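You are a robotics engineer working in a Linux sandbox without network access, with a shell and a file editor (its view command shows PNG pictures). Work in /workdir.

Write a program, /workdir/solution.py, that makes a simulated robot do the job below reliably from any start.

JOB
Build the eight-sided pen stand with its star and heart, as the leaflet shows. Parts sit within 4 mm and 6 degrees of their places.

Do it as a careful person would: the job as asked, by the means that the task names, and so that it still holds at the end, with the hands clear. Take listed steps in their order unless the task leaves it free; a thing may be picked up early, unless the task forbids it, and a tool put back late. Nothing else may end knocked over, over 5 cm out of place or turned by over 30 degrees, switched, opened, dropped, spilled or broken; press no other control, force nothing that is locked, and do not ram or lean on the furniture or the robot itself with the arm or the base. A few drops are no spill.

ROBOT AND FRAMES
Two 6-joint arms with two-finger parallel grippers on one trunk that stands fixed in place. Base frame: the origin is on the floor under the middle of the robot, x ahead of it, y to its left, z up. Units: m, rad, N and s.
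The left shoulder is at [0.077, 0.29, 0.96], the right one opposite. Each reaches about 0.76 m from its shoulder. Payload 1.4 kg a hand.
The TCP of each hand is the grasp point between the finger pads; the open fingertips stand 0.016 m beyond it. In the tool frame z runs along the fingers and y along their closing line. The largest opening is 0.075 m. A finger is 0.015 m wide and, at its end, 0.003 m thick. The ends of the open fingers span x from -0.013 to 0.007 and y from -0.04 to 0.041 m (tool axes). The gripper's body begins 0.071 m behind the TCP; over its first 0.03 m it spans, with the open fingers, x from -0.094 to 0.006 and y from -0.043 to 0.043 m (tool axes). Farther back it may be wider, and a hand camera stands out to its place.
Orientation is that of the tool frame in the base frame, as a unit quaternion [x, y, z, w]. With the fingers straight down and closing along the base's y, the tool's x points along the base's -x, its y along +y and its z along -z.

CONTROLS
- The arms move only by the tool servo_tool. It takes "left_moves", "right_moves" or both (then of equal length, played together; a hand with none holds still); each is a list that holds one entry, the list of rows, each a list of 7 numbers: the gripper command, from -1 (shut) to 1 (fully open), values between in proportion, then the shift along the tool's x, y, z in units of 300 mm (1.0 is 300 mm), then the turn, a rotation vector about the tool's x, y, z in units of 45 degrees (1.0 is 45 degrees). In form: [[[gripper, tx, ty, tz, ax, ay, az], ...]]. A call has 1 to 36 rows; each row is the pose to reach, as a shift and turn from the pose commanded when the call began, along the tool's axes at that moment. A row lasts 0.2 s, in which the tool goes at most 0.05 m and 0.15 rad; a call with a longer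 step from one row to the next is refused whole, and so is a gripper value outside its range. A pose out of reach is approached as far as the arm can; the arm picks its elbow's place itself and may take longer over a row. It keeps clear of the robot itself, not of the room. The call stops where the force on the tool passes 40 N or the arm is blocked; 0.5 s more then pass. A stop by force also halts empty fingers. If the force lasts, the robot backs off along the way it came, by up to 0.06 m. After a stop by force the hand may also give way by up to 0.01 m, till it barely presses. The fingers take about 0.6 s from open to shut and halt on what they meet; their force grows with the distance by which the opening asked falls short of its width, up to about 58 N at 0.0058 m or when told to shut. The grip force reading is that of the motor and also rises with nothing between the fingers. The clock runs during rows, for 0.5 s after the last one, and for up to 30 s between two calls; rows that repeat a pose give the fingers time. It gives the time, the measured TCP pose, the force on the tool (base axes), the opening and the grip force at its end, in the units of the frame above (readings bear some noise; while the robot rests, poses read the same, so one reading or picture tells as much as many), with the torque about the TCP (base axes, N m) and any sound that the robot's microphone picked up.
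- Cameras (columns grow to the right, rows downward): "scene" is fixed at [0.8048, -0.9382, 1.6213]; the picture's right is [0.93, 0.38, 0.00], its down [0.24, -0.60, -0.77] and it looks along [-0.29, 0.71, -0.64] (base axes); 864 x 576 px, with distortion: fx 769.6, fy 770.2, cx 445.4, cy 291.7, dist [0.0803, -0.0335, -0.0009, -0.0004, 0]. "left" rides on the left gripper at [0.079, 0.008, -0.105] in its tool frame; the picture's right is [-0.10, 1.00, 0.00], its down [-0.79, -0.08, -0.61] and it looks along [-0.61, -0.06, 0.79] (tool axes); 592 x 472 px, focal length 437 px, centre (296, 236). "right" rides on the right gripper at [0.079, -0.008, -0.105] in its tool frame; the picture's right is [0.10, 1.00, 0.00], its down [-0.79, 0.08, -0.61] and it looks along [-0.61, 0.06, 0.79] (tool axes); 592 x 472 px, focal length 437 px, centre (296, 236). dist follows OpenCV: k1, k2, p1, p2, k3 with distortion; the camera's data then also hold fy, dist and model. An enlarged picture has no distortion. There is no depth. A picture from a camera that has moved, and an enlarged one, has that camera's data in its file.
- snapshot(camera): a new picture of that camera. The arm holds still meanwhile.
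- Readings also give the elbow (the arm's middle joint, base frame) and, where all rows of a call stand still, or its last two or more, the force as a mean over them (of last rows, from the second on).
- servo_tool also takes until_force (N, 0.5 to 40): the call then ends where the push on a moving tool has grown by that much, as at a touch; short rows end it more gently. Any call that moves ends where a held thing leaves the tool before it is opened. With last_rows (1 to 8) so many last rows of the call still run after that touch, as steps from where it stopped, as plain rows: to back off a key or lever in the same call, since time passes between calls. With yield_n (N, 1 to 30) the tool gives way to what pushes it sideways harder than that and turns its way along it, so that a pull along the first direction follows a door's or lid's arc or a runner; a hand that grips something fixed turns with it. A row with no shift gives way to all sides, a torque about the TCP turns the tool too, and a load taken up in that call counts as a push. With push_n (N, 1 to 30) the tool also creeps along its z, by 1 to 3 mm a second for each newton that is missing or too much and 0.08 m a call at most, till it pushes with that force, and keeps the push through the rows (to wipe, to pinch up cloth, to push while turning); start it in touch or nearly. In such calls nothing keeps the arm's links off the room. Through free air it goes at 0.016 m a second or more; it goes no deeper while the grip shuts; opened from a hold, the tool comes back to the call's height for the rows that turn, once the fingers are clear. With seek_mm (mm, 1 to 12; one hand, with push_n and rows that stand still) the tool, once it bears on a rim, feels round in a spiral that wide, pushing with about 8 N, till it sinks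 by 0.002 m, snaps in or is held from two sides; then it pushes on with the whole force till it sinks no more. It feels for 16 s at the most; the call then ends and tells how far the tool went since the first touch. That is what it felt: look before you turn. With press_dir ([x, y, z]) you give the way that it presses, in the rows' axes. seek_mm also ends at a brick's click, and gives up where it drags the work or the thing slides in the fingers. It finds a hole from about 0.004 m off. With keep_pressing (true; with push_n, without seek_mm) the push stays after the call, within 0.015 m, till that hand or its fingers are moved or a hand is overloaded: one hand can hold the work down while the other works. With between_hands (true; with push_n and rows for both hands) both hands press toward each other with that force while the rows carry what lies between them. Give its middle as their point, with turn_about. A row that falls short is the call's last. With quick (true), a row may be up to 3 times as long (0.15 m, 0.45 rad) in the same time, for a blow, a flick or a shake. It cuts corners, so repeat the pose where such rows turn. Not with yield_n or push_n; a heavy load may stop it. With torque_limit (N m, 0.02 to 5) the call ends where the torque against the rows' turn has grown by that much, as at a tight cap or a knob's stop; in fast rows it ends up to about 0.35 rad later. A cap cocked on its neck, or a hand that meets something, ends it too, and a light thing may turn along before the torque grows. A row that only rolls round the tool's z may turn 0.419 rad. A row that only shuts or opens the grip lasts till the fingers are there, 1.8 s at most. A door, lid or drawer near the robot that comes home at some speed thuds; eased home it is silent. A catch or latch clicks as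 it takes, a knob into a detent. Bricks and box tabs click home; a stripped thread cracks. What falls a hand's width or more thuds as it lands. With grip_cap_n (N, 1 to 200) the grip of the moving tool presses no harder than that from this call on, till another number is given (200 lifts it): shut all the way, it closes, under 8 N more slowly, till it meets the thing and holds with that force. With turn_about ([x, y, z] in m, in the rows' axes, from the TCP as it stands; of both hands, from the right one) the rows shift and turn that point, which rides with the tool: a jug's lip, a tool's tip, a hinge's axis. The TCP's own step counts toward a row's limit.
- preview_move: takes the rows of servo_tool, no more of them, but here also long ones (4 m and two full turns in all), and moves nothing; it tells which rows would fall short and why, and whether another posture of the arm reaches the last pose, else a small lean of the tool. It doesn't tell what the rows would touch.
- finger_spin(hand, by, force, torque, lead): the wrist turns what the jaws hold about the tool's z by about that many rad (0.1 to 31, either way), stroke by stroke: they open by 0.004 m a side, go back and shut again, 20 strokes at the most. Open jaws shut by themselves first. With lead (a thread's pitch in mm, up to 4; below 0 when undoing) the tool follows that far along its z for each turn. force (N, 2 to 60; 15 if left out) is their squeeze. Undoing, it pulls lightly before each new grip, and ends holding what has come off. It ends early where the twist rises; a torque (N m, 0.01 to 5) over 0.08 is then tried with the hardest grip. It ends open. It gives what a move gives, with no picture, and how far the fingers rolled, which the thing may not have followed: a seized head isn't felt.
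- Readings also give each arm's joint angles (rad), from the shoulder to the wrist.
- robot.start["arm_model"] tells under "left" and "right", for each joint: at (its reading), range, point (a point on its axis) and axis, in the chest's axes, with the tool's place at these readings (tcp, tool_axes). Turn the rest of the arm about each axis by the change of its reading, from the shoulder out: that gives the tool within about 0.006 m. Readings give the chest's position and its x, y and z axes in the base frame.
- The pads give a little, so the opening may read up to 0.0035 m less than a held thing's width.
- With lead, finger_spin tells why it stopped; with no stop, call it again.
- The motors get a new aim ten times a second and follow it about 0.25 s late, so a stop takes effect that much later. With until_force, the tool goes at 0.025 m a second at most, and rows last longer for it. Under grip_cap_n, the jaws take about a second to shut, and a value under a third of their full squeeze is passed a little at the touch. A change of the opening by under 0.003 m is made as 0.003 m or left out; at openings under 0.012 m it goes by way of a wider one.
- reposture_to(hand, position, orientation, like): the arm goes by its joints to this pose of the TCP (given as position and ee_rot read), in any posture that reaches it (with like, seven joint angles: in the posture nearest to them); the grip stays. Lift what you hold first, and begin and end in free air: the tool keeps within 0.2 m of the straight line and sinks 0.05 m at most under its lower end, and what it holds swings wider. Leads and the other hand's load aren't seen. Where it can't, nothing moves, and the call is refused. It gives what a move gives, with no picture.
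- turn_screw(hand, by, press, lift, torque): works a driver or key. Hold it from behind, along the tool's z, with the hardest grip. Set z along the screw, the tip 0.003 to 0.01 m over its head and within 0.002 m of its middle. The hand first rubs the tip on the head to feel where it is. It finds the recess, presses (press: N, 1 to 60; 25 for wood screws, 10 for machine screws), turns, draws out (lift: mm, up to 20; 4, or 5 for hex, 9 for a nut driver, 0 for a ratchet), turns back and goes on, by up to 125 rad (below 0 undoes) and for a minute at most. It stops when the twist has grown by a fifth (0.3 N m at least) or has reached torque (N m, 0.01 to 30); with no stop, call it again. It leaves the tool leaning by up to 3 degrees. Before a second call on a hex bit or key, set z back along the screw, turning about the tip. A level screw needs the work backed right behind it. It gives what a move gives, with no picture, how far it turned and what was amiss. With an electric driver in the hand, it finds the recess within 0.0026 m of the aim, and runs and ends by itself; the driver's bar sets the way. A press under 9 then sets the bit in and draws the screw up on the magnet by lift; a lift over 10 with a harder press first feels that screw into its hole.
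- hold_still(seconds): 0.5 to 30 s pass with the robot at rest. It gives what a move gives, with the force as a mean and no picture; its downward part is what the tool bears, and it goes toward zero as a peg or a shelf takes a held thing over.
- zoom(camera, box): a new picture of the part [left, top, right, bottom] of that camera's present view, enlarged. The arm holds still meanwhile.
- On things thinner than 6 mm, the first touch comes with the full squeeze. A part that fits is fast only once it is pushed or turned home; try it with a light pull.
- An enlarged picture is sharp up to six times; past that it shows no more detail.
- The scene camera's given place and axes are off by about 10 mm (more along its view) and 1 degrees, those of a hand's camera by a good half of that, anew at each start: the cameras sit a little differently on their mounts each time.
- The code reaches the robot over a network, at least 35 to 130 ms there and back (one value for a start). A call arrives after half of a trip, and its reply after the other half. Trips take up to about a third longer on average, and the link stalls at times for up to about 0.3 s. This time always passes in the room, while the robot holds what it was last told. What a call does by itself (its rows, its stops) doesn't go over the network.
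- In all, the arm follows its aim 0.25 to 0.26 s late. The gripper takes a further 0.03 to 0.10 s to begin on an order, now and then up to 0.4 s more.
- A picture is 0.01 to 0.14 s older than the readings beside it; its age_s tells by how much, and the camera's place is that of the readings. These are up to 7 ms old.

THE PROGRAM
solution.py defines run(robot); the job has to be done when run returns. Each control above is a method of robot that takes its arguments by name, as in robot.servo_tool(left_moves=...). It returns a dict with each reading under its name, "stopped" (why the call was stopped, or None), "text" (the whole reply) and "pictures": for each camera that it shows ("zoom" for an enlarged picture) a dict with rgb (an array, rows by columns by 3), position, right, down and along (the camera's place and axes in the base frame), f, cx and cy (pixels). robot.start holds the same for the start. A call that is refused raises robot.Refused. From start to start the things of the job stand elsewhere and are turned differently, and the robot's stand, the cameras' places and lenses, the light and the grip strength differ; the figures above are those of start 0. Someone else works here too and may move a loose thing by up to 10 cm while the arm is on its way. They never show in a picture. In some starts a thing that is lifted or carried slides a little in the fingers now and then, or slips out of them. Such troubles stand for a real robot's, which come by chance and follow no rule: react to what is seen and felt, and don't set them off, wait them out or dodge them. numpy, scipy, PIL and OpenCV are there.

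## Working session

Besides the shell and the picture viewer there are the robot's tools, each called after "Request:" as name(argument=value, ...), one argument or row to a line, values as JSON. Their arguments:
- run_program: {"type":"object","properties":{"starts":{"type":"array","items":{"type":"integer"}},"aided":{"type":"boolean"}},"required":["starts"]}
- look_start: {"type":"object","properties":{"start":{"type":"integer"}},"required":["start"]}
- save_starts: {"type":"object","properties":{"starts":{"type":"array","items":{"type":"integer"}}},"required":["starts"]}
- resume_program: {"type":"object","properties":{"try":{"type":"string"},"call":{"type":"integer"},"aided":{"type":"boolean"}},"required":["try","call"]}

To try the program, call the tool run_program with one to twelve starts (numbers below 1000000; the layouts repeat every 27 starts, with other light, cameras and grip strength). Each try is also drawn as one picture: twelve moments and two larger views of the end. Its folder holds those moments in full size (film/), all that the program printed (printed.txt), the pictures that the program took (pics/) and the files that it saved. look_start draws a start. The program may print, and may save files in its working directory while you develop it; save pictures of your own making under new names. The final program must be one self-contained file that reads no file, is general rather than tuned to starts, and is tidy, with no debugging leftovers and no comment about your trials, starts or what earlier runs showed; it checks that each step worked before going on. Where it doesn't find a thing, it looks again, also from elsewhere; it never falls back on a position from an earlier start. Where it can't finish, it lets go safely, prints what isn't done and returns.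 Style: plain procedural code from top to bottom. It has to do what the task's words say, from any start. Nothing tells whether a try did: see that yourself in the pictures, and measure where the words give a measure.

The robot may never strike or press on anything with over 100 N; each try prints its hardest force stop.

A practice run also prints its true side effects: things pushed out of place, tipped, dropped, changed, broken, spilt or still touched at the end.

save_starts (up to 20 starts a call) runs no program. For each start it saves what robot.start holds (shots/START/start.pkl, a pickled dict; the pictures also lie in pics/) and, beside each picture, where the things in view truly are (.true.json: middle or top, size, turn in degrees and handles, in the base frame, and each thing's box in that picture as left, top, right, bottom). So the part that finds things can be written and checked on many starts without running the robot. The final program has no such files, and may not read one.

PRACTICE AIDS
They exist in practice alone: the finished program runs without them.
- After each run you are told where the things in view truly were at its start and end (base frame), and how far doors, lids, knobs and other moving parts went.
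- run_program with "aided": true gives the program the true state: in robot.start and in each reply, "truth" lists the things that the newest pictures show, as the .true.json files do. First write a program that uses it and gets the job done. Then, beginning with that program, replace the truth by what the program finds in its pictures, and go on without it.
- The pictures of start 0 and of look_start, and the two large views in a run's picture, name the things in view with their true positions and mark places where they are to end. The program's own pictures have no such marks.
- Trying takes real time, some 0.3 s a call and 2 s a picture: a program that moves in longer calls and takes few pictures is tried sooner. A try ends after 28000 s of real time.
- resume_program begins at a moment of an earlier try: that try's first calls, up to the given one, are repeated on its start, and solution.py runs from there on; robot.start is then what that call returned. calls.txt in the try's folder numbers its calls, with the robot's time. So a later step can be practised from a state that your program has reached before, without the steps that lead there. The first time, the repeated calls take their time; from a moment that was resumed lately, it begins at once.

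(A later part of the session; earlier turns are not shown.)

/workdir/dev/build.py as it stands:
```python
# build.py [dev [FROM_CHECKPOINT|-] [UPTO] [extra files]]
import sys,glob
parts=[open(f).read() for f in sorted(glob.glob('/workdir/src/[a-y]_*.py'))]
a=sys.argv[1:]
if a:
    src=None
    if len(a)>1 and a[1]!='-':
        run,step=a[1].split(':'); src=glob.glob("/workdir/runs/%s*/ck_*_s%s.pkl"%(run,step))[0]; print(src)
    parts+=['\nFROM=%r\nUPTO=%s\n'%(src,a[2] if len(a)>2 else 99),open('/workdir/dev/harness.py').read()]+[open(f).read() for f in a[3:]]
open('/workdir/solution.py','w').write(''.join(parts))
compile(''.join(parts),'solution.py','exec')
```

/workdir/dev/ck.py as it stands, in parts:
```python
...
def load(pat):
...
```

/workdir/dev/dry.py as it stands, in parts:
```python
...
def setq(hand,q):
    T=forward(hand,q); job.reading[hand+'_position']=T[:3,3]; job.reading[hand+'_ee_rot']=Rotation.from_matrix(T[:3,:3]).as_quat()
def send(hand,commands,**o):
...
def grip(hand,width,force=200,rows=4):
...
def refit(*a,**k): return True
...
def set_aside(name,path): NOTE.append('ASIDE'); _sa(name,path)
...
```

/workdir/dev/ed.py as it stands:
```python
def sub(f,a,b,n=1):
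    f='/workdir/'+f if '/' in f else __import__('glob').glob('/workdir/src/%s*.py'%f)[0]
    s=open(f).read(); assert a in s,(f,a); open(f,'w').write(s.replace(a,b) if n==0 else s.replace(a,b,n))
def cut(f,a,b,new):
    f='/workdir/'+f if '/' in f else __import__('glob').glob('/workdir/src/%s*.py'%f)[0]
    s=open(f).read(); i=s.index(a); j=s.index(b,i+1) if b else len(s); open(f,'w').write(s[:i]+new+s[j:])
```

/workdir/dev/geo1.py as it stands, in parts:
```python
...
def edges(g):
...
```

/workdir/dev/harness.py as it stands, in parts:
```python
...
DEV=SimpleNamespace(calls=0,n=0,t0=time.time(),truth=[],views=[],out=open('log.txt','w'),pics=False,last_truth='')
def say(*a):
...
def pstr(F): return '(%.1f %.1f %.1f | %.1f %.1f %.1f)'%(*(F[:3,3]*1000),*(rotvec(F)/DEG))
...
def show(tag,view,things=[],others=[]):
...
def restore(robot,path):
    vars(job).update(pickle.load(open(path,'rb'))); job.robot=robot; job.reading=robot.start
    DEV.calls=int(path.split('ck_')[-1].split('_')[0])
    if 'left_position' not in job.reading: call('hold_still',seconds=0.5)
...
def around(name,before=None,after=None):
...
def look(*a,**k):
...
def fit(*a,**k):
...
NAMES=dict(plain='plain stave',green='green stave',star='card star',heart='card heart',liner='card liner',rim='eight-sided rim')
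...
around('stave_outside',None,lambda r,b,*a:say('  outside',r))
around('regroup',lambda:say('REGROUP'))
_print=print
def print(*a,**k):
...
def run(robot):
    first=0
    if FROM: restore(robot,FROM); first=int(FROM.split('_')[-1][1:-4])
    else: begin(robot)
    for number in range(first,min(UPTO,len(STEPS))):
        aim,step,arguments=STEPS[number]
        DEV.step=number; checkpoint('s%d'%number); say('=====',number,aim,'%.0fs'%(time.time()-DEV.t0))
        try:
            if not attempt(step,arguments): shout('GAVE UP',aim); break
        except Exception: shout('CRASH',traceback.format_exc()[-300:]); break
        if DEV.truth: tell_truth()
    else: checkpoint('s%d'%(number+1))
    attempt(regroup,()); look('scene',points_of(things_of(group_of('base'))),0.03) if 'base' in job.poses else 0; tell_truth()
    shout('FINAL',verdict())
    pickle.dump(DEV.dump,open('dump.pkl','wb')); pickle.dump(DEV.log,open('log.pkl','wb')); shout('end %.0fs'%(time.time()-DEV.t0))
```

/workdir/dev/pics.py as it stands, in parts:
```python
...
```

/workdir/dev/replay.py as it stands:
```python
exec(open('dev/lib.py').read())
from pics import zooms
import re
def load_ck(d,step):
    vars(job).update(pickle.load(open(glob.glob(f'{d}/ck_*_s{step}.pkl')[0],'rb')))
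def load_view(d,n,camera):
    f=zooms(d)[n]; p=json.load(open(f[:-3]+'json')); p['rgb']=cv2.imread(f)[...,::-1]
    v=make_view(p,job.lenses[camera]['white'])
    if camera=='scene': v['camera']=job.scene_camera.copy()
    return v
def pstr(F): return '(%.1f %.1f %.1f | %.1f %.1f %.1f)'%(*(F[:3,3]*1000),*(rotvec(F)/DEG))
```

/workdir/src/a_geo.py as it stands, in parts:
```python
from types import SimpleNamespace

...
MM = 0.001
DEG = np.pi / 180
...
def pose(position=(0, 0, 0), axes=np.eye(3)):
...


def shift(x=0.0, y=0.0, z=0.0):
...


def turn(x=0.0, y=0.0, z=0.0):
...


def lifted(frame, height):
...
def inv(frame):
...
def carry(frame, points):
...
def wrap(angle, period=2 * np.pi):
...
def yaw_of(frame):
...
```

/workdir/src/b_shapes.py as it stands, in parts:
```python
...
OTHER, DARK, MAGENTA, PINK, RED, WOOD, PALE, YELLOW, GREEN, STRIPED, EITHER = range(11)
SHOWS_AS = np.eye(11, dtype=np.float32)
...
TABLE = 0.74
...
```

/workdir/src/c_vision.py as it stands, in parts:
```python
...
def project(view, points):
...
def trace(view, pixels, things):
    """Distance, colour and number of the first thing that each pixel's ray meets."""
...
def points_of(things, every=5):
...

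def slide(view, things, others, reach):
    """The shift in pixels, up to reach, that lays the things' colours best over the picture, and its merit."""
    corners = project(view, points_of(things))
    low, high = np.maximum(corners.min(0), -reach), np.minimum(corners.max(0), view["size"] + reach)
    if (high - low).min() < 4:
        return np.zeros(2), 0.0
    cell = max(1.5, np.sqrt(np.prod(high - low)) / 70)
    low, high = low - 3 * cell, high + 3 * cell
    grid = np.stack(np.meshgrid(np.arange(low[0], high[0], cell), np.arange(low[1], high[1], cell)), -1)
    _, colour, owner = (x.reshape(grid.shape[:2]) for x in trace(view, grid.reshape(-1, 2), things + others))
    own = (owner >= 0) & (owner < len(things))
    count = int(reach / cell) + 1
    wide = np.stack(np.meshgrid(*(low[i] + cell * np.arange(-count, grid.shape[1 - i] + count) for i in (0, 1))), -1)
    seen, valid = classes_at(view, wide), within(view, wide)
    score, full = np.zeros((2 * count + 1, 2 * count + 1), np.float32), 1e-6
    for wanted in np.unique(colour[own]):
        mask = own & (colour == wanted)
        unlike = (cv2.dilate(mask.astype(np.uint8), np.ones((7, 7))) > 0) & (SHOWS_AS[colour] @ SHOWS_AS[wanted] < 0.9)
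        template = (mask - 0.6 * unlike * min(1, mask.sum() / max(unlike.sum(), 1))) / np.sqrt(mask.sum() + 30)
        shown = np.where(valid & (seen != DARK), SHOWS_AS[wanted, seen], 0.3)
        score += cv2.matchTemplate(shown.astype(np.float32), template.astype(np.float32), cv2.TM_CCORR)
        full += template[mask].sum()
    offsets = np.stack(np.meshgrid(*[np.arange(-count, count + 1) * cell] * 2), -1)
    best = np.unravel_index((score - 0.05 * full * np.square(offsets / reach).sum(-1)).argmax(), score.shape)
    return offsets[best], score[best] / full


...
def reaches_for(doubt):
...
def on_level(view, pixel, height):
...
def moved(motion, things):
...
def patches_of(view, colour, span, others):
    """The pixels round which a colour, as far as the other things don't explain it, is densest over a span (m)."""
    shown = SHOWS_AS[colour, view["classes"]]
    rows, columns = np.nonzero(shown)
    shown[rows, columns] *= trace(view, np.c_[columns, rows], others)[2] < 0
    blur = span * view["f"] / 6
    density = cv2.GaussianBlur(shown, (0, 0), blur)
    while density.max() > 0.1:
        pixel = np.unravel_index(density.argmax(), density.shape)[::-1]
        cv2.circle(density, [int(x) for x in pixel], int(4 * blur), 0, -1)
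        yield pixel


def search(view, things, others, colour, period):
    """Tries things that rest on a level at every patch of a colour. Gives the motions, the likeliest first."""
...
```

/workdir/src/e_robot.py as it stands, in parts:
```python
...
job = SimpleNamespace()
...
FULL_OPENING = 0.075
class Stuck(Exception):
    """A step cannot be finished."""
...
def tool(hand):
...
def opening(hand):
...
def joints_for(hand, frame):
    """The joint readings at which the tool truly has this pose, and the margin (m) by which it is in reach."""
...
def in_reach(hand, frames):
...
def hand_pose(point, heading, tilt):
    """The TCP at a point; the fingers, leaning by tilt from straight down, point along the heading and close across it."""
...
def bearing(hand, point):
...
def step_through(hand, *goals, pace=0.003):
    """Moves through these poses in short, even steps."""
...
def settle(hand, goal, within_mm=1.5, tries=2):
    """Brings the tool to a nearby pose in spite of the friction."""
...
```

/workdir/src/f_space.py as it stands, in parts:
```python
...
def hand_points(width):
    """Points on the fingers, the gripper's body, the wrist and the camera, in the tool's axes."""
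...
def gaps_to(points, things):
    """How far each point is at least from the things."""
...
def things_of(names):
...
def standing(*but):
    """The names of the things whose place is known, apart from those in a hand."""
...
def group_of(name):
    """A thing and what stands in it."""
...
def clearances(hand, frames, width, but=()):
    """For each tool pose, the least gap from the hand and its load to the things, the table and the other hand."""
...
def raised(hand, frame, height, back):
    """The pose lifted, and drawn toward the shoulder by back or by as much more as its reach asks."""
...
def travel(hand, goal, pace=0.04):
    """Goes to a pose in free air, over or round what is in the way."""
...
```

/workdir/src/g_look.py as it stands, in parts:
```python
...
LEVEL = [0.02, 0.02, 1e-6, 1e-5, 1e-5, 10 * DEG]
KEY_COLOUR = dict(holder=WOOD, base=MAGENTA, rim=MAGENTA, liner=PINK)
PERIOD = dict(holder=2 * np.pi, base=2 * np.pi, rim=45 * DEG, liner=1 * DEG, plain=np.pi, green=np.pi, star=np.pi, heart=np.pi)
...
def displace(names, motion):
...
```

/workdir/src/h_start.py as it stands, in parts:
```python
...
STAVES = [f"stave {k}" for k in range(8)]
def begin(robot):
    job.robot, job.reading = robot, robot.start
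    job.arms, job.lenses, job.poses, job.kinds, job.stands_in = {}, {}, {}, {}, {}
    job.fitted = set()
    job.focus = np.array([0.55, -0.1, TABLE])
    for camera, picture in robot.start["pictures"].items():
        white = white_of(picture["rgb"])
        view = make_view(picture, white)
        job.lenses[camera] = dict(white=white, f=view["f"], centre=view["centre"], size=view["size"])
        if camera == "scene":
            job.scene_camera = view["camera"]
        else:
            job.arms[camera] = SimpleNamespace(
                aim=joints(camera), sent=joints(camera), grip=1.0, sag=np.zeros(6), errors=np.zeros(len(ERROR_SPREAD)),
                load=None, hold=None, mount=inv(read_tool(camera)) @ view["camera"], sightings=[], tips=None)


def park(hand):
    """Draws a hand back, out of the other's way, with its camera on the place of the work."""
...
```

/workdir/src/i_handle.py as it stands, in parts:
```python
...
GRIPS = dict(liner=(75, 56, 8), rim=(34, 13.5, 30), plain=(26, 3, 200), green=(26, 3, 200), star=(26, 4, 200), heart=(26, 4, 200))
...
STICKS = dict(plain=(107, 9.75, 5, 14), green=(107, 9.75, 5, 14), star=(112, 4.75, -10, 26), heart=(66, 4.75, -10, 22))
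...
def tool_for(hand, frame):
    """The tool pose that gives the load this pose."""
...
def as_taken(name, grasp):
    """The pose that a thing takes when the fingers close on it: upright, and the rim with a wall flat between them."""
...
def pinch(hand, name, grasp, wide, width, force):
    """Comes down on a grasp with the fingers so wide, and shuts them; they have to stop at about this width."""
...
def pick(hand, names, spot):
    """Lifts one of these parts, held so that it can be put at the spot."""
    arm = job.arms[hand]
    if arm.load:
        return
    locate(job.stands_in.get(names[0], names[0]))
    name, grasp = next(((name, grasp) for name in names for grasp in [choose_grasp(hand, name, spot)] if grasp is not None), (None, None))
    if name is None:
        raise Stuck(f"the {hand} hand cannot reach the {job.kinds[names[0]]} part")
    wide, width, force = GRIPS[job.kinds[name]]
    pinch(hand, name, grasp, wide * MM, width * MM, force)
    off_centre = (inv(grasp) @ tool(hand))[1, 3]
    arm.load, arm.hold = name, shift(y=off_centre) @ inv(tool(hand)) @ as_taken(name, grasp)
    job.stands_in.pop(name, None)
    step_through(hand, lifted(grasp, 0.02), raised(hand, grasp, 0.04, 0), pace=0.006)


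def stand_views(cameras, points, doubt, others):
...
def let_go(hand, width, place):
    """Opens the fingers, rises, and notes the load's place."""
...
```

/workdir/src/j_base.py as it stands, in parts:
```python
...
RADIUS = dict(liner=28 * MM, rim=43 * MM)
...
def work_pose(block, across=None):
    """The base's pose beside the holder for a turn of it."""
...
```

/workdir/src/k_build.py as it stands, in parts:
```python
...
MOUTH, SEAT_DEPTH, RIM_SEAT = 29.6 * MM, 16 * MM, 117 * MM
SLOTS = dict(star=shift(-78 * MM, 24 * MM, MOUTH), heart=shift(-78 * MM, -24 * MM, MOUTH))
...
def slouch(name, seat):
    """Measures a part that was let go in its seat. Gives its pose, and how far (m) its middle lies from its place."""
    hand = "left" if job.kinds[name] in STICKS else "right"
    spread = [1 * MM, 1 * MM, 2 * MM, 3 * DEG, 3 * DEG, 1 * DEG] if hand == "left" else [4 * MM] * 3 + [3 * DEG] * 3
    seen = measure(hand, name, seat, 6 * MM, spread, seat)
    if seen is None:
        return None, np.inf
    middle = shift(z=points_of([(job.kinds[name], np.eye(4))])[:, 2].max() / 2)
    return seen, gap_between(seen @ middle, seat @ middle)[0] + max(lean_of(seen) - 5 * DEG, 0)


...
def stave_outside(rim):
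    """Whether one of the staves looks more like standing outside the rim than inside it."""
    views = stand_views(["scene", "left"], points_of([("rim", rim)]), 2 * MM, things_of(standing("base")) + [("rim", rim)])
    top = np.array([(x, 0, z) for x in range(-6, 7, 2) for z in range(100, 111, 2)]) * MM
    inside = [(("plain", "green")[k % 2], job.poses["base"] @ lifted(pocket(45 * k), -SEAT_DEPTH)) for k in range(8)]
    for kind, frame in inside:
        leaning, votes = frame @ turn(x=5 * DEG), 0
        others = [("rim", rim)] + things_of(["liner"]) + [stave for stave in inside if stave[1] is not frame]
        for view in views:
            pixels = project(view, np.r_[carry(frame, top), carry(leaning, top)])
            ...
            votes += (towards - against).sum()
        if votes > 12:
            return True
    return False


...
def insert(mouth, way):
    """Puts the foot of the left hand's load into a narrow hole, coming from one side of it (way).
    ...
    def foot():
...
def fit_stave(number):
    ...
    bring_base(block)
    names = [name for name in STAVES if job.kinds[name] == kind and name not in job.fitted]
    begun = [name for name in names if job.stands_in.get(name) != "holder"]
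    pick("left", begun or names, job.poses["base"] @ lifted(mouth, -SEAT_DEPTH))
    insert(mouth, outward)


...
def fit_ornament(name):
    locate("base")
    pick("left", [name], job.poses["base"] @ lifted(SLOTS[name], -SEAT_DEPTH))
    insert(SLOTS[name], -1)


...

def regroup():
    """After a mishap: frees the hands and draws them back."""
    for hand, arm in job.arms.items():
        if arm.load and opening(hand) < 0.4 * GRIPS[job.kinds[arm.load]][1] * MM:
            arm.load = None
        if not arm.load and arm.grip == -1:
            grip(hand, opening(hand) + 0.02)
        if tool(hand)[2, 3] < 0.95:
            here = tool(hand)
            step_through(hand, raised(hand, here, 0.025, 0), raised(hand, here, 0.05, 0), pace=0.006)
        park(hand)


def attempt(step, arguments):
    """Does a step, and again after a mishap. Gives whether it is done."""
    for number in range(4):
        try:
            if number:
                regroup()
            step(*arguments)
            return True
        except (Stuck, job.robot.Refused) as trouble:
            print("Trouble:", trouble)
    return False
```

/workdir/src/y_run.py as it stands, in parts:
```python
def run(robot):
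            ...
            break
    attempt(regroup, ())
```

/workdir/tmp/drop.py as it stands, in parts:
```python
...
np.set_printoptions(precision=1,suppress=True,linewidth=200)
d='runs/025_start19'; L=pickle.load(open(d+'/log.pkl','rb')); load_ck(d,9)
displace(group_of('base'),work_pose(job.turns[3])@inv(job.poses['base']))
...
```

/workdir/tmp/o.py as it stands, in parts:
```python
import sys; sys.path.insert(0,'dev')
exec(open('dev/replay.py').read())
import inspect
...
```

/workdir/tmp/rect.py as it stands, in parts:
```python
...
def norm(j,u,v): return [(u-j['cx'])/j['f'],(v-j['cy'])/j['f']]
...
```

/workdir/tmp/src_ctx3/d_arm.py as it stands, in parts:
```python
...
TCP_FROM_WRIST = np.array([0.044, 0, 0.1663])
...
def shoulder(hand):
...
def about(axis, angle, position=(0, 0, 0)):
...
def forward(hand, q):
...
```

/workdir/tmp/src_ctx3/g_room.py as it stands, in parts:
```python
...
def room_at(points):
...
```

View /workdir/tmp/m.png

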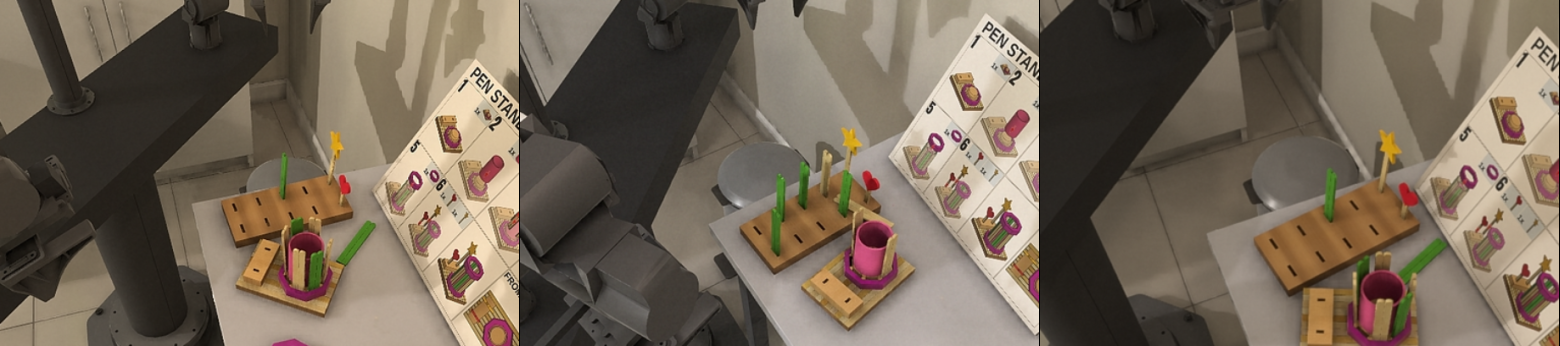

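```bash
cd /workdir && git mv 2>/dev/null; mv src/k_build.py src/m_build.py && cat > src/k_fallen.py <<'E'


# ---------------------------------------------------------------- taking up a stick that has fallen
# Lying, it can be held only by its edges. So the right hand takes it up and passes it to the left one.

LYING = turn(y=90 * DEG) @ turn(z=90 * DEG)
TIP = np.array([5.5, 0, 15.5]) * MM
EDGE_OPENING = 0.036


def find_fallen(name):
    """Finds a stick that lies on the table or on something low, through any camera."""
    kind = job.kinds[name]
    job.poses.pop(name, None)
    others, lying = things_of(standing()), shift(z=TABLE + 2 * MM) @ LYING
    centre = shift(z=middle_of(kind))
    for camera in ("scene", "left", "right"):
        whole = look(camera)
        for guess in search(whole, [(kind, lying)], others, KEY_COLOUR[kind], 2 * np.pi)[:2]:
            middle = guess @ lying @ centre
            views = stand_views(["scene", "left", "right"], points_of([(kind, guess @ lying)]), 0.015, others[:0] + things_of(standing("base")))
            tries = []
            for level in (2, 12, 22):
                for end in (0, np.pi):
                    pivot = pose(on_level(whole, project(whole, middle[:3, 3]), TABLE + level * MM), middle[:3, :3]) @ turn(y=end)
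                    part = [(kind, pivot @ inv(centre))]
                    motion, share = fit(views, part, others, reaches_for(0.02), [6 * MM] * 3 + [8 * DEG] * 3, pivot)
                    tries.append((agreement(views, moved(motion, part), others), share, motion @ part[0][1]))
            merit, share, frame = max(tries, key=lambda entry: entry[0])
            if share > 0.55 and merit > 40:
                job.poses[name] = frame @ turn(z=np.pi * (frame[2, 1] < 0))
                return
    raise Stuck(f"the {kind} part is lost")


def edge_grasps(hand, name, skews):
    """Free grasps on a lying stick's edges with the fingertips on the ground, the best first. Each as (tool pose, hold).

    In a skewed one, the stick turns as the fingers shut.
    """
    frame, kind, found = job.poses[name], job.kinds[name], []
    for along in np.arange(12, STICKS[kind][0] - 25 * (kind in SLOTS), 12) * MM:
        spot = frame @ shift(0, -1.5 * MM, along) @ inv(LYING)
        for skew, way, tilt in product(skews, (0, np.pi), range(0, 55, 6)):
            square = hand_pose((0, 0, 0), way, tilt * DEG) @ pose(-TIP)
            grasp = spot @ turn(z=skew * DEG) @ square
            if in_reach(hand, [grasp, lifted(grasp, 0.03)]):
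                gap = clearances(hand, [lifted(grasp, height * MM) for height in (5, 20, 40)], EDGE_OPENING, [name]).min()
                if gap > 2 * MM:
                    found.append((min(gap, 0.004) / 0.002 - abs(skew) / 10 - tilt / 30 - abs(along - 0.045) / 0.05, grasp, inv(spot @ square) @ frame))
    return [entry[1:] for entry in sorted(found, key=lambda entry: -entry[0])]


def take_by_edges(hand, name, grasp, hold):
    arm = job.arms[hand]
    grip(hand, EDGE_OPENING)
    travel(hand, raised(hand, grasp, 0.05, 0))
    settle(hand, lifted(grasp, 0.015))
    step_through(hand, lifted(grasp, -4 * MM), pace=0.002)
    if abs(grip(hand, 0, 30) - 2 * STICKS[job.kinds[name]][1] * MM) > 4 * MM:
        raise Stuck(f"the {hand} hand missed the {job.kinds[name]} part")
    arm.load, arm.hold = name, hold
    step_through(hand, lifted(grasp, 0.02), raised(hand, grasp, 0.05, 0), pace=0.005)


def plan_pass(right_hold, left_hold):
    """Poses of both tools at which a stick can go from the right hand to the left one; None if there are none."""
    best, best_merit = None, 0
    for flip in (0, np.pi):
        relative = right_hold @ turn(z=flip) @ inv(left_hold)
        left_points = [carry(relative @ shift(z=-back), hand_points(EDGE_OPENING)) for back in (0, 0.02, 0.04)]
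        if cKDTree(hand_points(EDGE_OPENING)).query(np.vstack(left_points))[0].min() < 0.02:
            continue
        for x, y, swing, tilt, roll in product((0.36, 0.44), (-0.06, 0.04), range(-40, 41, 20), range(0, 91, 15), range(-90, 91, 20)):
            spot = np.array([x, y, 0.98])
            right = hand_pose(spot, bearing("right", spot) + swing * DEG, tilt * DEG) @ turn(z=roll * DEG)
            left = right @ relative
            wrists = np.linalg.norm(carry(right, -TCP_FROM_WRIST) - carry(left, -TCP_FROM_WRIST))
            merit = min(joints_for("right", right)[1], joints_for("left", left)[1], joints_for("left", left @ shift(z=-0.04))[1], 0.04)
            if merit > max(best_merit, 0.01) and wrists > 0.15 and min(
                    gaps_to(carry(frame, hand_points(EDGE_OPENING)), things_of(standing())).min() for frame in (right, left)) > 0.02:
                best, best_merit = (right, left), merit
    return best
E
python3 - <<'E'
import sys; sys.path.insert(0,'dev')
from ed import *
sub('a_','from types import','from itertools import product\nfrom types import')
sub('g_look','KEY_COLOUR = dict(holder=WOOD, base=MAGENTA, rim=MAGENTA, liner=PINK)','KEY_COLOUR = dict(holder=WOOD, base=MAGENTA, rim=MAGENTA, liner=PINK, plain=PALE, green=GREEN, star=YELLOW, heart=RED)')
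sub('c_','''def slide(view''','''def middle_of(kind):
    return points_of([(kind, np.eye(4))], 1)[:, 2].max() / 2


def slide(view''')
sub('m_','shift(z=points_of([(job.kinds[name], np.eye(4))])[:, 2].max() / 2)','shift(z=middle_of(job.kinds[name]))')
sub('c_','''    shown[rows, columns] *= trace(view, np.c_[columns, rows], others)[2] < 0
''','''    _, expected, owner = trace(view, np.c_[columns, rows], others)
    shown[rows, columns] *= (owner < 0) | ((expected == WOOD) & (SHOWS_AS[WOOD, view["classes"][rows, columns]] < 1))
''')
sub('k_','others[:0] + things_of','things_of')
sub('k_','25 * (kind in SLOTS)','25 * (name not in STAVES)')
E
cat > tmp/f.py <<'E'
import sys; sys.path.insert(0,'dev')
exec(open('dev/replay.py').read())
np.set_printoptions(precision=1,suppress=True)
d='runs/025_start19'; load_ck(d,9); L=pickle.load(open(d+'/log.pkl','rb'))
job.reading={}
for h in ('left','right'):
    T=forward(h,[e for e in L if e['hand']==h][-1]['q']); job.reading.update({h+'_position':T[:3,3],h+'_ee_rot':Rotation.from_matrix(T[:3,:3]).as_quat(),h+'_width':0.075})
v=load_view(d,379,'scene'); look=lambda *a:v
displace(group_of('base'),work_pose(job.turns[3])@inv(job.poses['base'])); print(refit('base',0.02))
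stand_views=lambda *a:[v]
t=time.time()
_ag=agreement
def agreement(*a): r=_ag(*a); print('%.0f'%r,end=' '); return r
try: find_fallen('stave 5')
except Stuck as e: print(e); job.poses['stave 5']=[g for g in search(v,[('green',shift(z=TABLE+2*MM)@LYING)],things_of(standing()),GREEN,2*np.pi)][0]@shift(z=TABLE+2*MM)@LYING
F=job.poses['stave 5']; print(time.time()-t,F[:3,3]*1000,F[:3,2], [np.hypot(*(carry(F,(0,0,z))-shoulder(h))[:2]).round(3) for h in ('left','right') for z in (0,.114)])
for away in (0,1):
  if away: displace(group_of('base'),shift(0,-0.5))
  for h in ('left','right'):
    for sk in ((0,),(20,-20),(35,-35),(50,-50)):
        t=time.time(); G=edge_grasps(h,'stave 5',sk); print(away,h,sk,len(G),'%.1fs'%(time.time()-t))
E
python3 tmp/f.py
```

```text
True
110 107 110 107 110 111 0.38076138496398926 [557.2  77.2 759.5] [-0.1 -1.   0. ] [np.float64(0.545), np.float64(0.592), np.float64(0.624), np.float64(0.554)]
0 left (0,) 40 0.1s
0 left (20, -20) 39 0.1s
0 left (35, -35) 34 0.1s
0 left (50, -50) 50 0.2s
0 right (0,) 2 0.1s
0 right (20, -20) 4 0.1s
0 right (35, -35) 7 0.1s
0 right (50, -50) 23 0.1s
1 left (0,) 40 0.1s
1 left (20, -20) 39 0.1s
1 left (35, -35) 40 0.1s
1 left (50, -50) 61 0.2s
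1 right (0,) 29 0.1s
1 right (20, -20) 39 0.1s
1 right (35, -35) 42 0.1s
1 right (50, -50) 38 0.1s
```

```bash
cd /workdir && python3 - <<'E'
import sys; sys.path.insert(0,'dev')
from ed import *
sub('k_','''    """Finds a stick that lies on the table or on something low, through any camera."""
    kind = job.kinds[name]
    job.poses.pop(name, None)
    others, lying = things_of(standing()), shift(z=TABLE + 2 * MM) @ LYING
''','''    """Looks through every camera for a stick that lies on the table or on something low. Gives whether it is found."""
    kind = job.kinds[name]
    others, lying = things_of(standing(name)), shift(z=TABLE + 2 * MM) @ LYING
''')
sub('k_','things_of(standing("base")))','things_of(standing("base", name)))')
sub('k_','''                return
    raise Stuck(f"the {kind} part is lost")
''','''                job.stands_in.pop(name, None)
                return True
    return False
''')
cut('k_','def plan_pass',None,'''def lay_down(hand):
    """Lays the stick in a hand on a free spot that suits the right hand; held by its faces, it is put on its foot."""
    arm = job.arms[hand]
    posture = lifted(LYING, 2 * MM) if opening(hand) > 7 * MM else np.eye(4)
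    spots = [about(2, yaw * DEG, (x, y, TABLE))
             for x, y, yaw in product(np.arange(0.3, 0.7, 0.03), np.arange(-0.3, 0.3, 0.03), range(0, 360, 20))]

    def cost(spot):
        return (abs(np.hypot(*(spot[:3, 3] - shoulder("right"))[:2]) - 0.48)
                + 0.1 * abs(wrap(yaw_of(spot) - bearing("right", spot[:3, 3]), np.pi)))

    for spot in sorted(spots, key=cost):
        points, goal = carry(spot, [(x, 0, 6 * MM) for x in (0, 0.04, 0.08, 0.12)]), tool_for(hand, spot @ posture)
        if (min(room_at(points).min(), gaps_to(points, things_of(standing())).min()) > 0.035 and in_reach(hand, [goal, lifted(goal, 0.03)])
                and clearances(hand, [lifted(goal, 0.012)], EDGE_OPENING)[0] > 0.008):
            travel(hand, raised(hand, goal, 0.04, 0))
            step_through(hand, lifted(goal, 0.015), goal)
            let_go(hand, EDGE_OPENING, spot @ posture)
            park(hand)
            return
    raise Stuck(f"there is no free place for the {job.kinds[arm.load]} part")


def plan_pass(right_hold, left_hold):
    """Poses of both tools at which a stick can go from the right hand to the left one; None if there are none."""
    body, best, best_merit = hand_points(EDGE_OPENING), None, 0.01
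    for flip in (0, np.pi):
        relative = right_hold @ turn(z=flip) @ inv(left_hold)
        left_body = np.vstack([carry(relative @ shift(z=-back), body) for back in (0, 0.02, 0.04)])
        if cKDTree(body).query(left_body)[0].min() < 0.02 or np.linalg.norm(carry(relative, -TCP_FROM_WRIST) + TCP_FROM_WRIST) < 0.15:
            continue
        for x, y, swing, tilt, roll in product((0.36, 0.44), (-0.06, 0.04), range(-40, 41, 20), range(0, 91, 15), range(-90, 91, 20)):
            spot = np.array([x, y, 0.98])
            right = hand_pose(spot, bearing("right", spot) + swing * DEG, tilt * DEG) @ turn(z=roll * DEG)
            merit = min(joints_for("left", right @ relative @ shift(z=-back))[1] for back in (0, 0.04))
            merit = min(merit, joints_for("right", right)[1], joints_for("right", right @ shift(z=-0.04))[1]) if merit > best_merit else 0
            if merit > best_merit and gaps_to(carry(right, np.r_[body, left_body]), things_of(standing())).min() > 0.02:
                best, best_merit = (right, right @ relative), merit
    return best


def pass_over(name, right, left):
    """Passes the stick from the right hand to the left one, with the tools at these poses."""
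    travel("right", right)
    settle("right", right)
    left = tool("right") @ inv(right) @ left
    grip("left", EDGE_OPENING)
    travel("left", left @ shift(z=-0.04))
    settle("left", left @ shift(z=-0.03))
    step_through("left", left)
    if abs(grip("left", 0) - GRIPS[job.kinds[name]][1] * MM) > 2 * MM:
        raise Stuck(f"the left hand missed the {job.kinds[name]} part")
    job.arms["right"].load, job.arms["left"].load, job.arms["left"].hold = None, name, job.holds[name]
    grip("right", EDGE_OPENING)
    step_through("right", right @ shift(z=-0.04), pace=0.005)
    park("right")


def take_up(name):
    """Gets a stick that was found lying back into the left hand. Where it lies awkwardly, it is first laid down better."""
    for _ in range(3):
        for grasp, hold in edge_grasps("right", name, (0,))[:10]:
            meeting = plan_pass(hold, job.holds[name])
            if meeting:
                take_by_edges("right", name, grasp, hold)
                return pass_over(name, *meeting)
        hand, grasp, hold = next(((hand, *found) for skews in ((0,), (20, -20), (35, -35)) for hand in ("right", "left")
                                  for found in edge_grasps(hand, name, skews)), [None] * 3)
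        if hand is None:
            break
        take_by_edges(hand, name, grasp, hold)
        lay_down(hand)
        if not find_fallen(name):
            break
    raise Stuck(f"the fallen {job.kinds[name]} part cannot be taken up")


def fetch(names, spot):
    """Gets one of these sticks into the left hand. One that the hand went for before comes first, and may have fallen."""
    begun = [name for name in names if name in job.holds]
    if job.arms["left"].load:
        return
    if begun and find_fallen(begun[0]):
        take_up(begun[0])
    elif begun and begun[0] not in job.stands_in:
        raise Stuck(f"the {job.kinds[begun[0]]} part is lost")
    else:
        pick("left", begun or names, spot)
''')
sub('h_','job.stands_in = {}, {}, {}, {}, {}','job.stands_in, job.holds = {}, {}, {}, {}, {}, {}')
sub('i_','''    pinch(hand, name, grasp, wide * MM, width * MM, force)
''','''    job.holds[name] = inv(grasp) @ as_taken(name, grasp)
    pinch(hand, name, grasp, wide * MM, width * MM, force)
''')
cut('m_','    names = [name for name in STAVES if','    insert(mouth, outward)','''    fetch([name for name in STAVES if job.kinds[name] == kind and name not in job.fitted], job.poses["base"] @ lifted(mouth, -SEAT_DEPTH))
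''')
sub('m_','pick("left", [name], job','fetch([name], job')
cut('m_','def regroup','def attempt','''def regroup():
    """After a mishap: draws the hands back, and lays down a stick that is held by its edges."""
    for hand, arm in job.arms.items():
        if arm.load and opening(hand) < 0.4 * GRIPS[job.kinds[arm.load]][1] * MM:
            arm.load = None
        if not arm.load and arm.grip == -1:
            grip(hand, min(opening(hand) + 0.02, FULL_OPENING))
    for hand, arm in reversed(sorted(job.arms.items(), key=lambda entry: not entry[1].load)):
        here = tool(hand)
        if here[2, 3] < 0.95:
            step_through(hand, raised(hand, here, 0.025, 0), raised(hand, here, 0.05, 0), pace=0.006)
        park(hand)
    for hand, arm in job.arms.items():
        if arm.load and arm.load not in RADIUS and opening(hand) > 7 * MM:
            lay_down(hand)


def finish():
    """Leaves both hands empty and clear."""
    regroup()
    for hand, arm in job.arms.items():
        if arm.load in RADIUS:
            set_aside(arm.load, [job.poses["base"]])
        elif arm.load:
            lay_down(hand)


''')
sub('m_','reversed(sorted(job.arms.items(), key=lambda entry: not entry[1].load))','sorted(job.arms.items(), key=lambda entry: entry[1].load is not None)')
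sub('y_','attempt(regroup, ())','attempt(finish, ())')
sub('dev/harness.py',"attempt(regroup,());","attempt(finish,());")
sub('dev/harness.py',"job.robot=robot; job.reading=robot.start","job.robot=robot; job.reading=robot.start; vars(job).setdefault('holds',{})")
sub('dev/harness.py',"around('regroup'","""def _ff(r,b,name):
    F=job.poses[name]; same=[t for t in DEV.truth if t['name']==NAMES[job.kinds[name]]]; mid=carry(F,(0,0,middle_of(job.kinds[name])))
    t=min(same,key=lambda t:np.linalg.norm(t['centre']-mid)) if same else None
    say('  fallen',name,r,mid*1000,F[:3,2]*100,'up %.2f'%F[2,1],t and (t['centre'],t['yaw'],t['tilt']))
    if r:
        for v in DEV.views[-3:]: show('f',v,things_of([name]),things_of(standing(name)))
around('find_fallen',None,_ff)
around('take_by_edges',None,lambda r,b,hand,name,grasp,hold:say('  edges',hand,r or '','tilt %.0f'%(np.arccos(-grasp[2,2])/DEG),'width',opening(hand),pstr(inv(hold))))
around('lay_down',None,lambda r,b,hand:say('  laid',hand,r or ''))
around('pass_over',None,lambda r,b,name,R,L:say('  passed',r or '',opening('left'),joints_for('right',R),joints_for('left',L)))
around('regroup'""")
E
python3 dev/build.py dev 025_start19:9 10
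```

```text
/workdir/runs/025_start19/ck_341_s9.pkl
```

Request:
resume_program(
  try="025_start19",
  call=341,
  aided=true,
)

```text
start 19: the program ran to its end; ended at 635 s after 55 calls; force stops 0; side effects: none; picture: runs/029_start19/film.png
truly, at the start (base frame, m): pen stand base middle [0.492, -0.098, 0.76], turned 46.0 degrees; card liner middle [0.673, -0.318, 0.776], turned -142.0 degrees; eight-sided rim middle [0.555, -0.214, 0.749], turned 75.0 degrees; card star middle [0.448, 0.136, 0.814], turned -42.0 degrees; card heart middle [0.491, 0.095, 0.784], turned -42.0 degrees; plain stave middle [0.324, -0.007, 0.803], turned -42.0 degrees; green stave middle [0.354, 0.028, 0.803], turned -42.0 degrees; plain stave middle [0.395, -0.008, 0.803], turned -42.0 degrees; green stave middle [0.364, -0.043, 0.803], turned -42.0 degrees; plain stave middle [0.425, 0.026, 0.803], turned -42.0 degrees; green stave middle [0.385, 0.062, 0.803], turned -42.0 degrees; plain stave middle [0.416, 0.096, 0.803], turned -42.0 degrees; green stave middle [0.456, 0.06, 0.803], turned -42.0 degrees; stave holder middle [0.403, 0.042, 0.75], turned -42.0 degrees
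truly, at the end (base frame, m): pen stand base middle [0.484, -0.087, 0.76], turned 8.0 degrees; card liner middle [0.509, -0.083, 0.806], turned -157.0 degrees; eight-sided rim middle [0.562, -0.232, 0.749], turned 43.0 degrees; card star middle [0.448, 0.138, 0.814], turned -42.0 degrees; card heart middle [0.49, 0.095, 0.784], turned -42.0 degrees; plain stave middle [0.513, -0.114, 0.811], turned -173.0 degrees; green stave middle [0.53, -0.056, 0.811], turned -37.0 degrees; plain stave middle [0.539, -0.078, 0.811], turned -82.0 degrees; green stave middle [0.536, -0.103, 0.811], turned -127.0 degrees; plain stave middle [0.476, -0.087, 0.811], turned -82.0 degrees; green stave middle [0.384, 0.063, 0.803], turned -42.0 degrees; plain stave middle [0.504, -0.05, 0.811], turned -172.0 degrees; green stave middle [0.482, -0.063, 0.811], turned -127.0 degrees; stave holder middle [0.402, 0.043, 0.75], turned -42.0 degrees
#396 FINAL 8 parts; off: ['grst r34 a46 z14 t2', 'grst r33 a-45 z14 t3', 'plst r34 a178 z14 t3', 'plst r34 a92 z14 t3', 'grst r34 a136 z14 t3']
#396 end 551s
```

```bash
cd /workdir && cat > tmp/force_drop.py <<'E'

DROPS=set(eval(open('/workdir/tmp/drops.txt').read())) if 0 else DROPS_
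_travel=travel
def travel(hand,goal,*a):
    _travel(hand,goal,*a)
    if hand=='left' and job.arms[hand].load and DEV.step in DROPS and sys._getframe(1).f_code.co_name=='insert':
        DROPS.discard(DEV.step); grip('left',0.02); grip('left',0); raise Stuck('forced drop')
E
mk(){ echo "DROPS_=set($1)" > tmp/drops.py; sed -i 's/^DROPS=set.*/DROPS=DROPS_/' tmp/force_drop.py; }; mk "[9,10,12,13]"; python3 dev/build.py dev 025_start19:9 14 tmp/drops.py tmp/force_drop.py
```

```text
/workdir/runs/025_start19/ck_341_s9.pkl
```

Request:
resume_program(
  try="025_start19",
  call=341,
  aided=true,
)

```text
start 19: the program ran to its end; ended at 867 s after 136 calls; force stops 0; side effects: ps stave5 is still touched; picture: runs/030_start19/film.png
truly, at the start (base frame, m): pen stand base middle [0.492, -0.098, 0.76], turned 46.0 degrees; card liner middle [0.673, -0.318, 0.776], turned -142.0 degrees; eight-sided rim middle [0.555, -0.214, 0.749], turned 75.0 degrees; card star middle [0.448, 0.136, 0.814], turned -42.0 degrees; card heart middle [0.491, 0.095, 0.784], turned -42.0 degrees; plain stave middle [0.324, -0.007, 0.803], turned -42.0 degrees; green stave middle [0.354, 0.028, 0.803], turned -42.0 degrees; plain stave middle [0.395, -0.008, 0.803], turned -42.0 degrees; green stave middle [0.364, -0.043, 0.803], turned -42.0 degrees; plain stave middle [0.425, 0.026, 0.803], turned -42.0 degrees; green stave middle [0.385, 0.062, 0.803], turned -42.0 degrees; plain stave middle [0.416, 0.096, 0.803], turned -42.0 degrees; green stave middle [0.456, 0.06, 0.803], turned -42.0 degrees; stave holder middle [0.403, 0.042, 0.75], turned -42.0 degrees
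truly, at the end (base frame, m): pen stand base middle [0.484, -0.087, 0.76], turned 8.0 degrees; card liner middle [0.509, -0.083, 0.806], turned -156.0 degrees; eight-sided rim middle [0.562, -0.232, 0.749], turned 43.0 degrees; card star middle [0.448, 0.138, 0.814], turned -42.0 degrees; card heart middle [0.49, 0.095, 0.784], turned -42.0 degrees; plain stave middle [0.513, -0.114, 0.811], turned -173.0 degrees; green stave middle [0.529, -0.059, 0.811], turned -37.0 degrees; plain stave middle [0.543, -0.079, 0.811], turned -82.0 degrees; green stave middle [0.535, -0.102, 0.811], turned -127.0 degrees; plain stave middle [0.476, -0.088, 0.811], turned -82.0 degrees; green stave middle [0.303, -0.396, 0.976], turned 150.0 degrees; plain stave middle [0.504, -0.05, 0.811], turned -172.0 degrees; green stave middle [0.482, -0.063, 0.811], turned -127.0 degrees; stave holder middle [0.402, 0.043, 0.75], turned -42.0 degrees
#371 Trouble: forced drop
#453 Trouble: forced drop
#473 Trouble: the left hand finds no free way
#476 Trouble: there is no free place for the green part
#476 Trouble: there is no free place for the green part
#476 GAVE UP stave 8 is in
#476 Trouble: there is no free place for the green part
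#476 Trouble: there is no free place for the green part
#476 Trouble: there is no free place for the green part
#476 Trouble: there is no free place for the green part
#477 FINAL 8 parts; off: ['plst r34 a-0 z14 t3', 'plst r34 a180 z14 t3', 'plst r34 a92 z14 t3', 'grst r34 a136 z14 t3']
#477 end 268s
```

```bash
cd /workdir && grep -v "offset\|refit\|TRUTH" runs/030_start19/log.txt | cut -c1-220 | head -32
```

```text
#341 ===== 9 stave 7 is in 0s
#345 SLIDE stave 4 23
#352   pinch stave 4  tilt 35 off 70 width 0.003 (-0.4 -0.6 1.2 | -0.1 -0.2 0.1)
#357   slid (-2.2 0.6 -0.0 | 0.0 0.0 3.0)
#367   pinch stave 5  tilt 40 off 1 width 0.003 (1.5 0.4 -0.7 | 0.1 0.3 0.1)
#371 TROUBLE forced drop
#371 REGROUP
#380   fallen stave 5 True [596.1  12.6 741.5] [75.  66.1 -0.1] up 1.00 ([0.597, 0.016, 0.742], -48.0, 90)
#387   edges right  tilt 29 width 0.0186 (-0.0 14.7 33.0 | 46.7 46.7 -80.9)
#393   laid right 
#397   fallen stave 5 True [ 688.3 -299.3  741.9] [100.   -0.7   1.3] up 1.00 ([0.691, -0.295, 0.742], -90.0, 90)
#404   edges right  tilt 31 width 0.0186 (-0.0 14.7 33.0 | 46.7 46.7 -80.9)
#416   passed  0.003 (array([ 0.5, -0.2,  2.3,  0. ,  1.1, -0.4]), np.float64(0.07299303339855383)) (array([ 0.4,  0.1,  2.2, -0.4,  0.8,  0.9]), np.float64(0.07620320097977756))
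#420   measure  [94.5 92.8 83.1] change (-2.4 -2.3 -5.1 | -0.1 -0.3 -0.1) err [ 0.7 -0.5  0.5] at (-6.2 18.3 11.7 | -2.0 5.0 -0.3)
#424   measure  [94.4 93.3 71.6] change (0.2 0.6 -0.2 | 0.0 -0.3 -0.0) err [ 1.   0.4 -0.3] at (-5.2 -0.2 2.8 | -2.0 5.2 -0.0)
#431   measure  [93.8 92.7 70.1] change (-1.6 0.4 0.1 | 0.0 0.6 -0.0) err [0.8 0.7 1.1] at (-5.2 -0.6 2.3 | -2.0 5.7 -0.0)
#437   measure  [93.2 94.1 65.4] change (1.0 -0.1 -0.0 | -0.0 -0.0 0.0) err [ 0.3 -0.2  0.5] at (0.5 -0.3 -14.5 | 0.1 -0.0 0.1)
#441   confirm stave 5 [ 93.8  95.7 100. ] (0.1 0.0 0.2 | 0.3 0.4 -0.1) err [-0.2  0.8 -0.9]
#441 ===== 10 stave 8 is in 186s
#449   pinch stave 6  tilt 45 off -6 width 0.003 (0.9 -0.4 0.4 | 0.2 0.2 -0.1)
#453 TROUBLE forced drop
#453 REGROUP
#462   fallen stave 6 True [ 385.  -158.9  741. ] [-69.3  72.1   0.2] up 1.00 ([0.388, -0.157, 0.742], 44.0, 90)
#469   edges right  tilt 2 width 0.0186 (-0.0 14.0 30.5 | 69.3 -69.3 69.3)
#473   passed STUCK 0.0355 (array([ 0.9,  0.3,  2.1, -0.5,  2.3,  1.6]), np.float64(0.0469789973327774)) (array([0. , 0.6, 1.7, 1. , 0.4, 1.8]), np.float64(0.029853697994568495))
#473 TROUBLE the left hand finds no free way
#473 REGROUP
#476   laid right STUCK
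#476 TROUBLE there is no free place for the green part
#476 REGROUP
#476   laid right STUCK
#476 TROUBLE there is no free place for the green part
```

```bash
cd /workdir && python3 - <<'E'
import sys; sys.path.insert(0,'dev')
from ed import *
sub('k_',"- tilt / 30 -","- abs(tilt - 24) / 30 -")
sub('k_',"for back in (0, 0.02, 0.04)])","for back in (0, 0.02, 0.04, 0.1)])")
sub('k_',"[1] for back in (0, 0.04))","[1] for back in (0, 0.1))")
sub('k_','''    travel("left", left @ shift(z=-0.04))
''','''    travel("left", left @ shift(z=-0.1))
''')
cut('k_','    for spot in sorted(spots, key=cost):','def plan_pass','''    def suits(spot):
        points, goal = carry(spot, [(x, 0, 6 * MM) for x in (0, 0.04, 0.08, 0.12)]), tool_for(hand, spot @ posture)
        return (min(room_at(points).min(), gaps_to(points, things_of(standing())).min()) > 0.025
                and in_reach(hand, [goal, lifted(goal, 0.03)]) and clearances(hand, [lifted(goal, 0.012)], EDGE_OPENING)[0] > 0.008)

    place = next((spot @ posture for spot in sorted(spots, key=cost) if suits(spot)), job.poses[arm.load])
    goal = tool_for(hand, place)
    travel(hand, raised(hand, goal, 0.04, 0))
    step_through(hand, lifted(goal, 0.015), goal)
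    let_go(hand, EDGE_OPENING, place)
    park(hand)


''')
sub('k_','"""Lays the stick in a hand on a free spot that suits the right hand; held by its faces, it is put on its foot."""','''"""Lays the stick in a hand on a free spot that suits the right hand, or else back where it was.

    One that is held by its faces is put on its foot.
    """''')
E
echo "DROPS_=set([10,12,13])" > tmp/drops.py; ls runs/030_start19/ck*; python3 dev/build.py dev 030_start19:10 14 tmp/drops.py tmp/force_drop.py
```

```text
runs/030_start19/ck_341_s9.pkl
runs/030_start19/ck_441_s10.pkl
/workdir/runs/030_start19/ck_441_s10.pkl
```

Request:
resume_program(
  try="030_start19",
  call=441,
  aided=true,
)

```text
start 19: the program ran to its end; ended at 1263 s after 206 calls; force stops 0; side effects: none; picture: runs/031_start19/film.png
truly, at the start (base frame, m): pen stand base middle [0.492, -0.098, 0.76], turned 46.0 degrees; card liner middle [0.673, -0.318, 0.776], turned -142.0 degrees; eight-sided rim middle [0.555, -0.214, 0.749], turned 75.0 degrees; card star middle [0.448, 0.136, 0.814], turned -42.0 degrees; card heart middle [0.491, 0.095, 0.784], turned -42.0 degrees; plain stave middle [0.324, -0.007, 0.803], turned -42.0 degrees; green stave middle [0.354, 0.028, 0.803], turned -42.0 degrees; plain stave middle [0.395, -0.008, 0.803], turned -42.0 degrees; green stave middle [0.364, -0.043, 0.803], turned -42.0 degrees; plain stave middle [0.425, 0.026, 0.803], turned -42.0 degrees; green stave middle [0.385, 0.062, 0.803], turned -42.0 degrees; plain stave middle [0.416, 0.096, 0.803], turned -42.0 degrees; green stave middle [0.456, 0.06, 0.803], turned -42.0 degrees; stave holder middle [0.403, 0.042, 0.75], turned -42.0 degrees
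truly, at the end (base frame, m): pen stand base middle [0.486, -0.084, 0.76], turned 6.0 degrees; card liner middle [0.512, -0.081, 0.806], turned -162.0 degrees; eight-sided rim middle [0.512, -0.08, 0.866], turned 52.0 degrees; card star middle [0.121, -0.186, 0.048], turned -22.0 degrees; card heart middle [0.49, 0.096, 0.784], turned -42.0 degrees; plain stave middle [0.515, -0.112, 0.811], turned -173.0 degrees; green stave middle [0.531, -0.057, 0.811], turned -38.0 degrees; plain stave middle [0.542, -0.077, 0.811], turned -83.0 degrees; green stave middle [0.537, -0.1, 0.811], turned -128.0 degrees; plain stave middle [0.482, -0.084, 0.811], turned -83.0 degrees; green stave middle [0.493, -0.105, 0.811], turned 141.0 degrees; plain stave middle [0.508, -0.049, 0.811], turned -173.0 degrees; green stave middle [0.488, -0.062, 0.811], turned -128.0 degrees; stave holder middle [0.402, 0.043, 0.75], turned -42.0 degrees
#453 Trouble: forced drop
#561 Trouble: the rim does not go down on its seat
#630 Trouble: forced drop
#638 Trouble: the star part is lost
#642 Trouble: the star part is lost
#646 Trouble: the star part is lost
#646 GAVE UP the star is in
#647 FINAL 10 parts; off: ['grst r30 a-134 z14 t179']
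#647 end 727s
```

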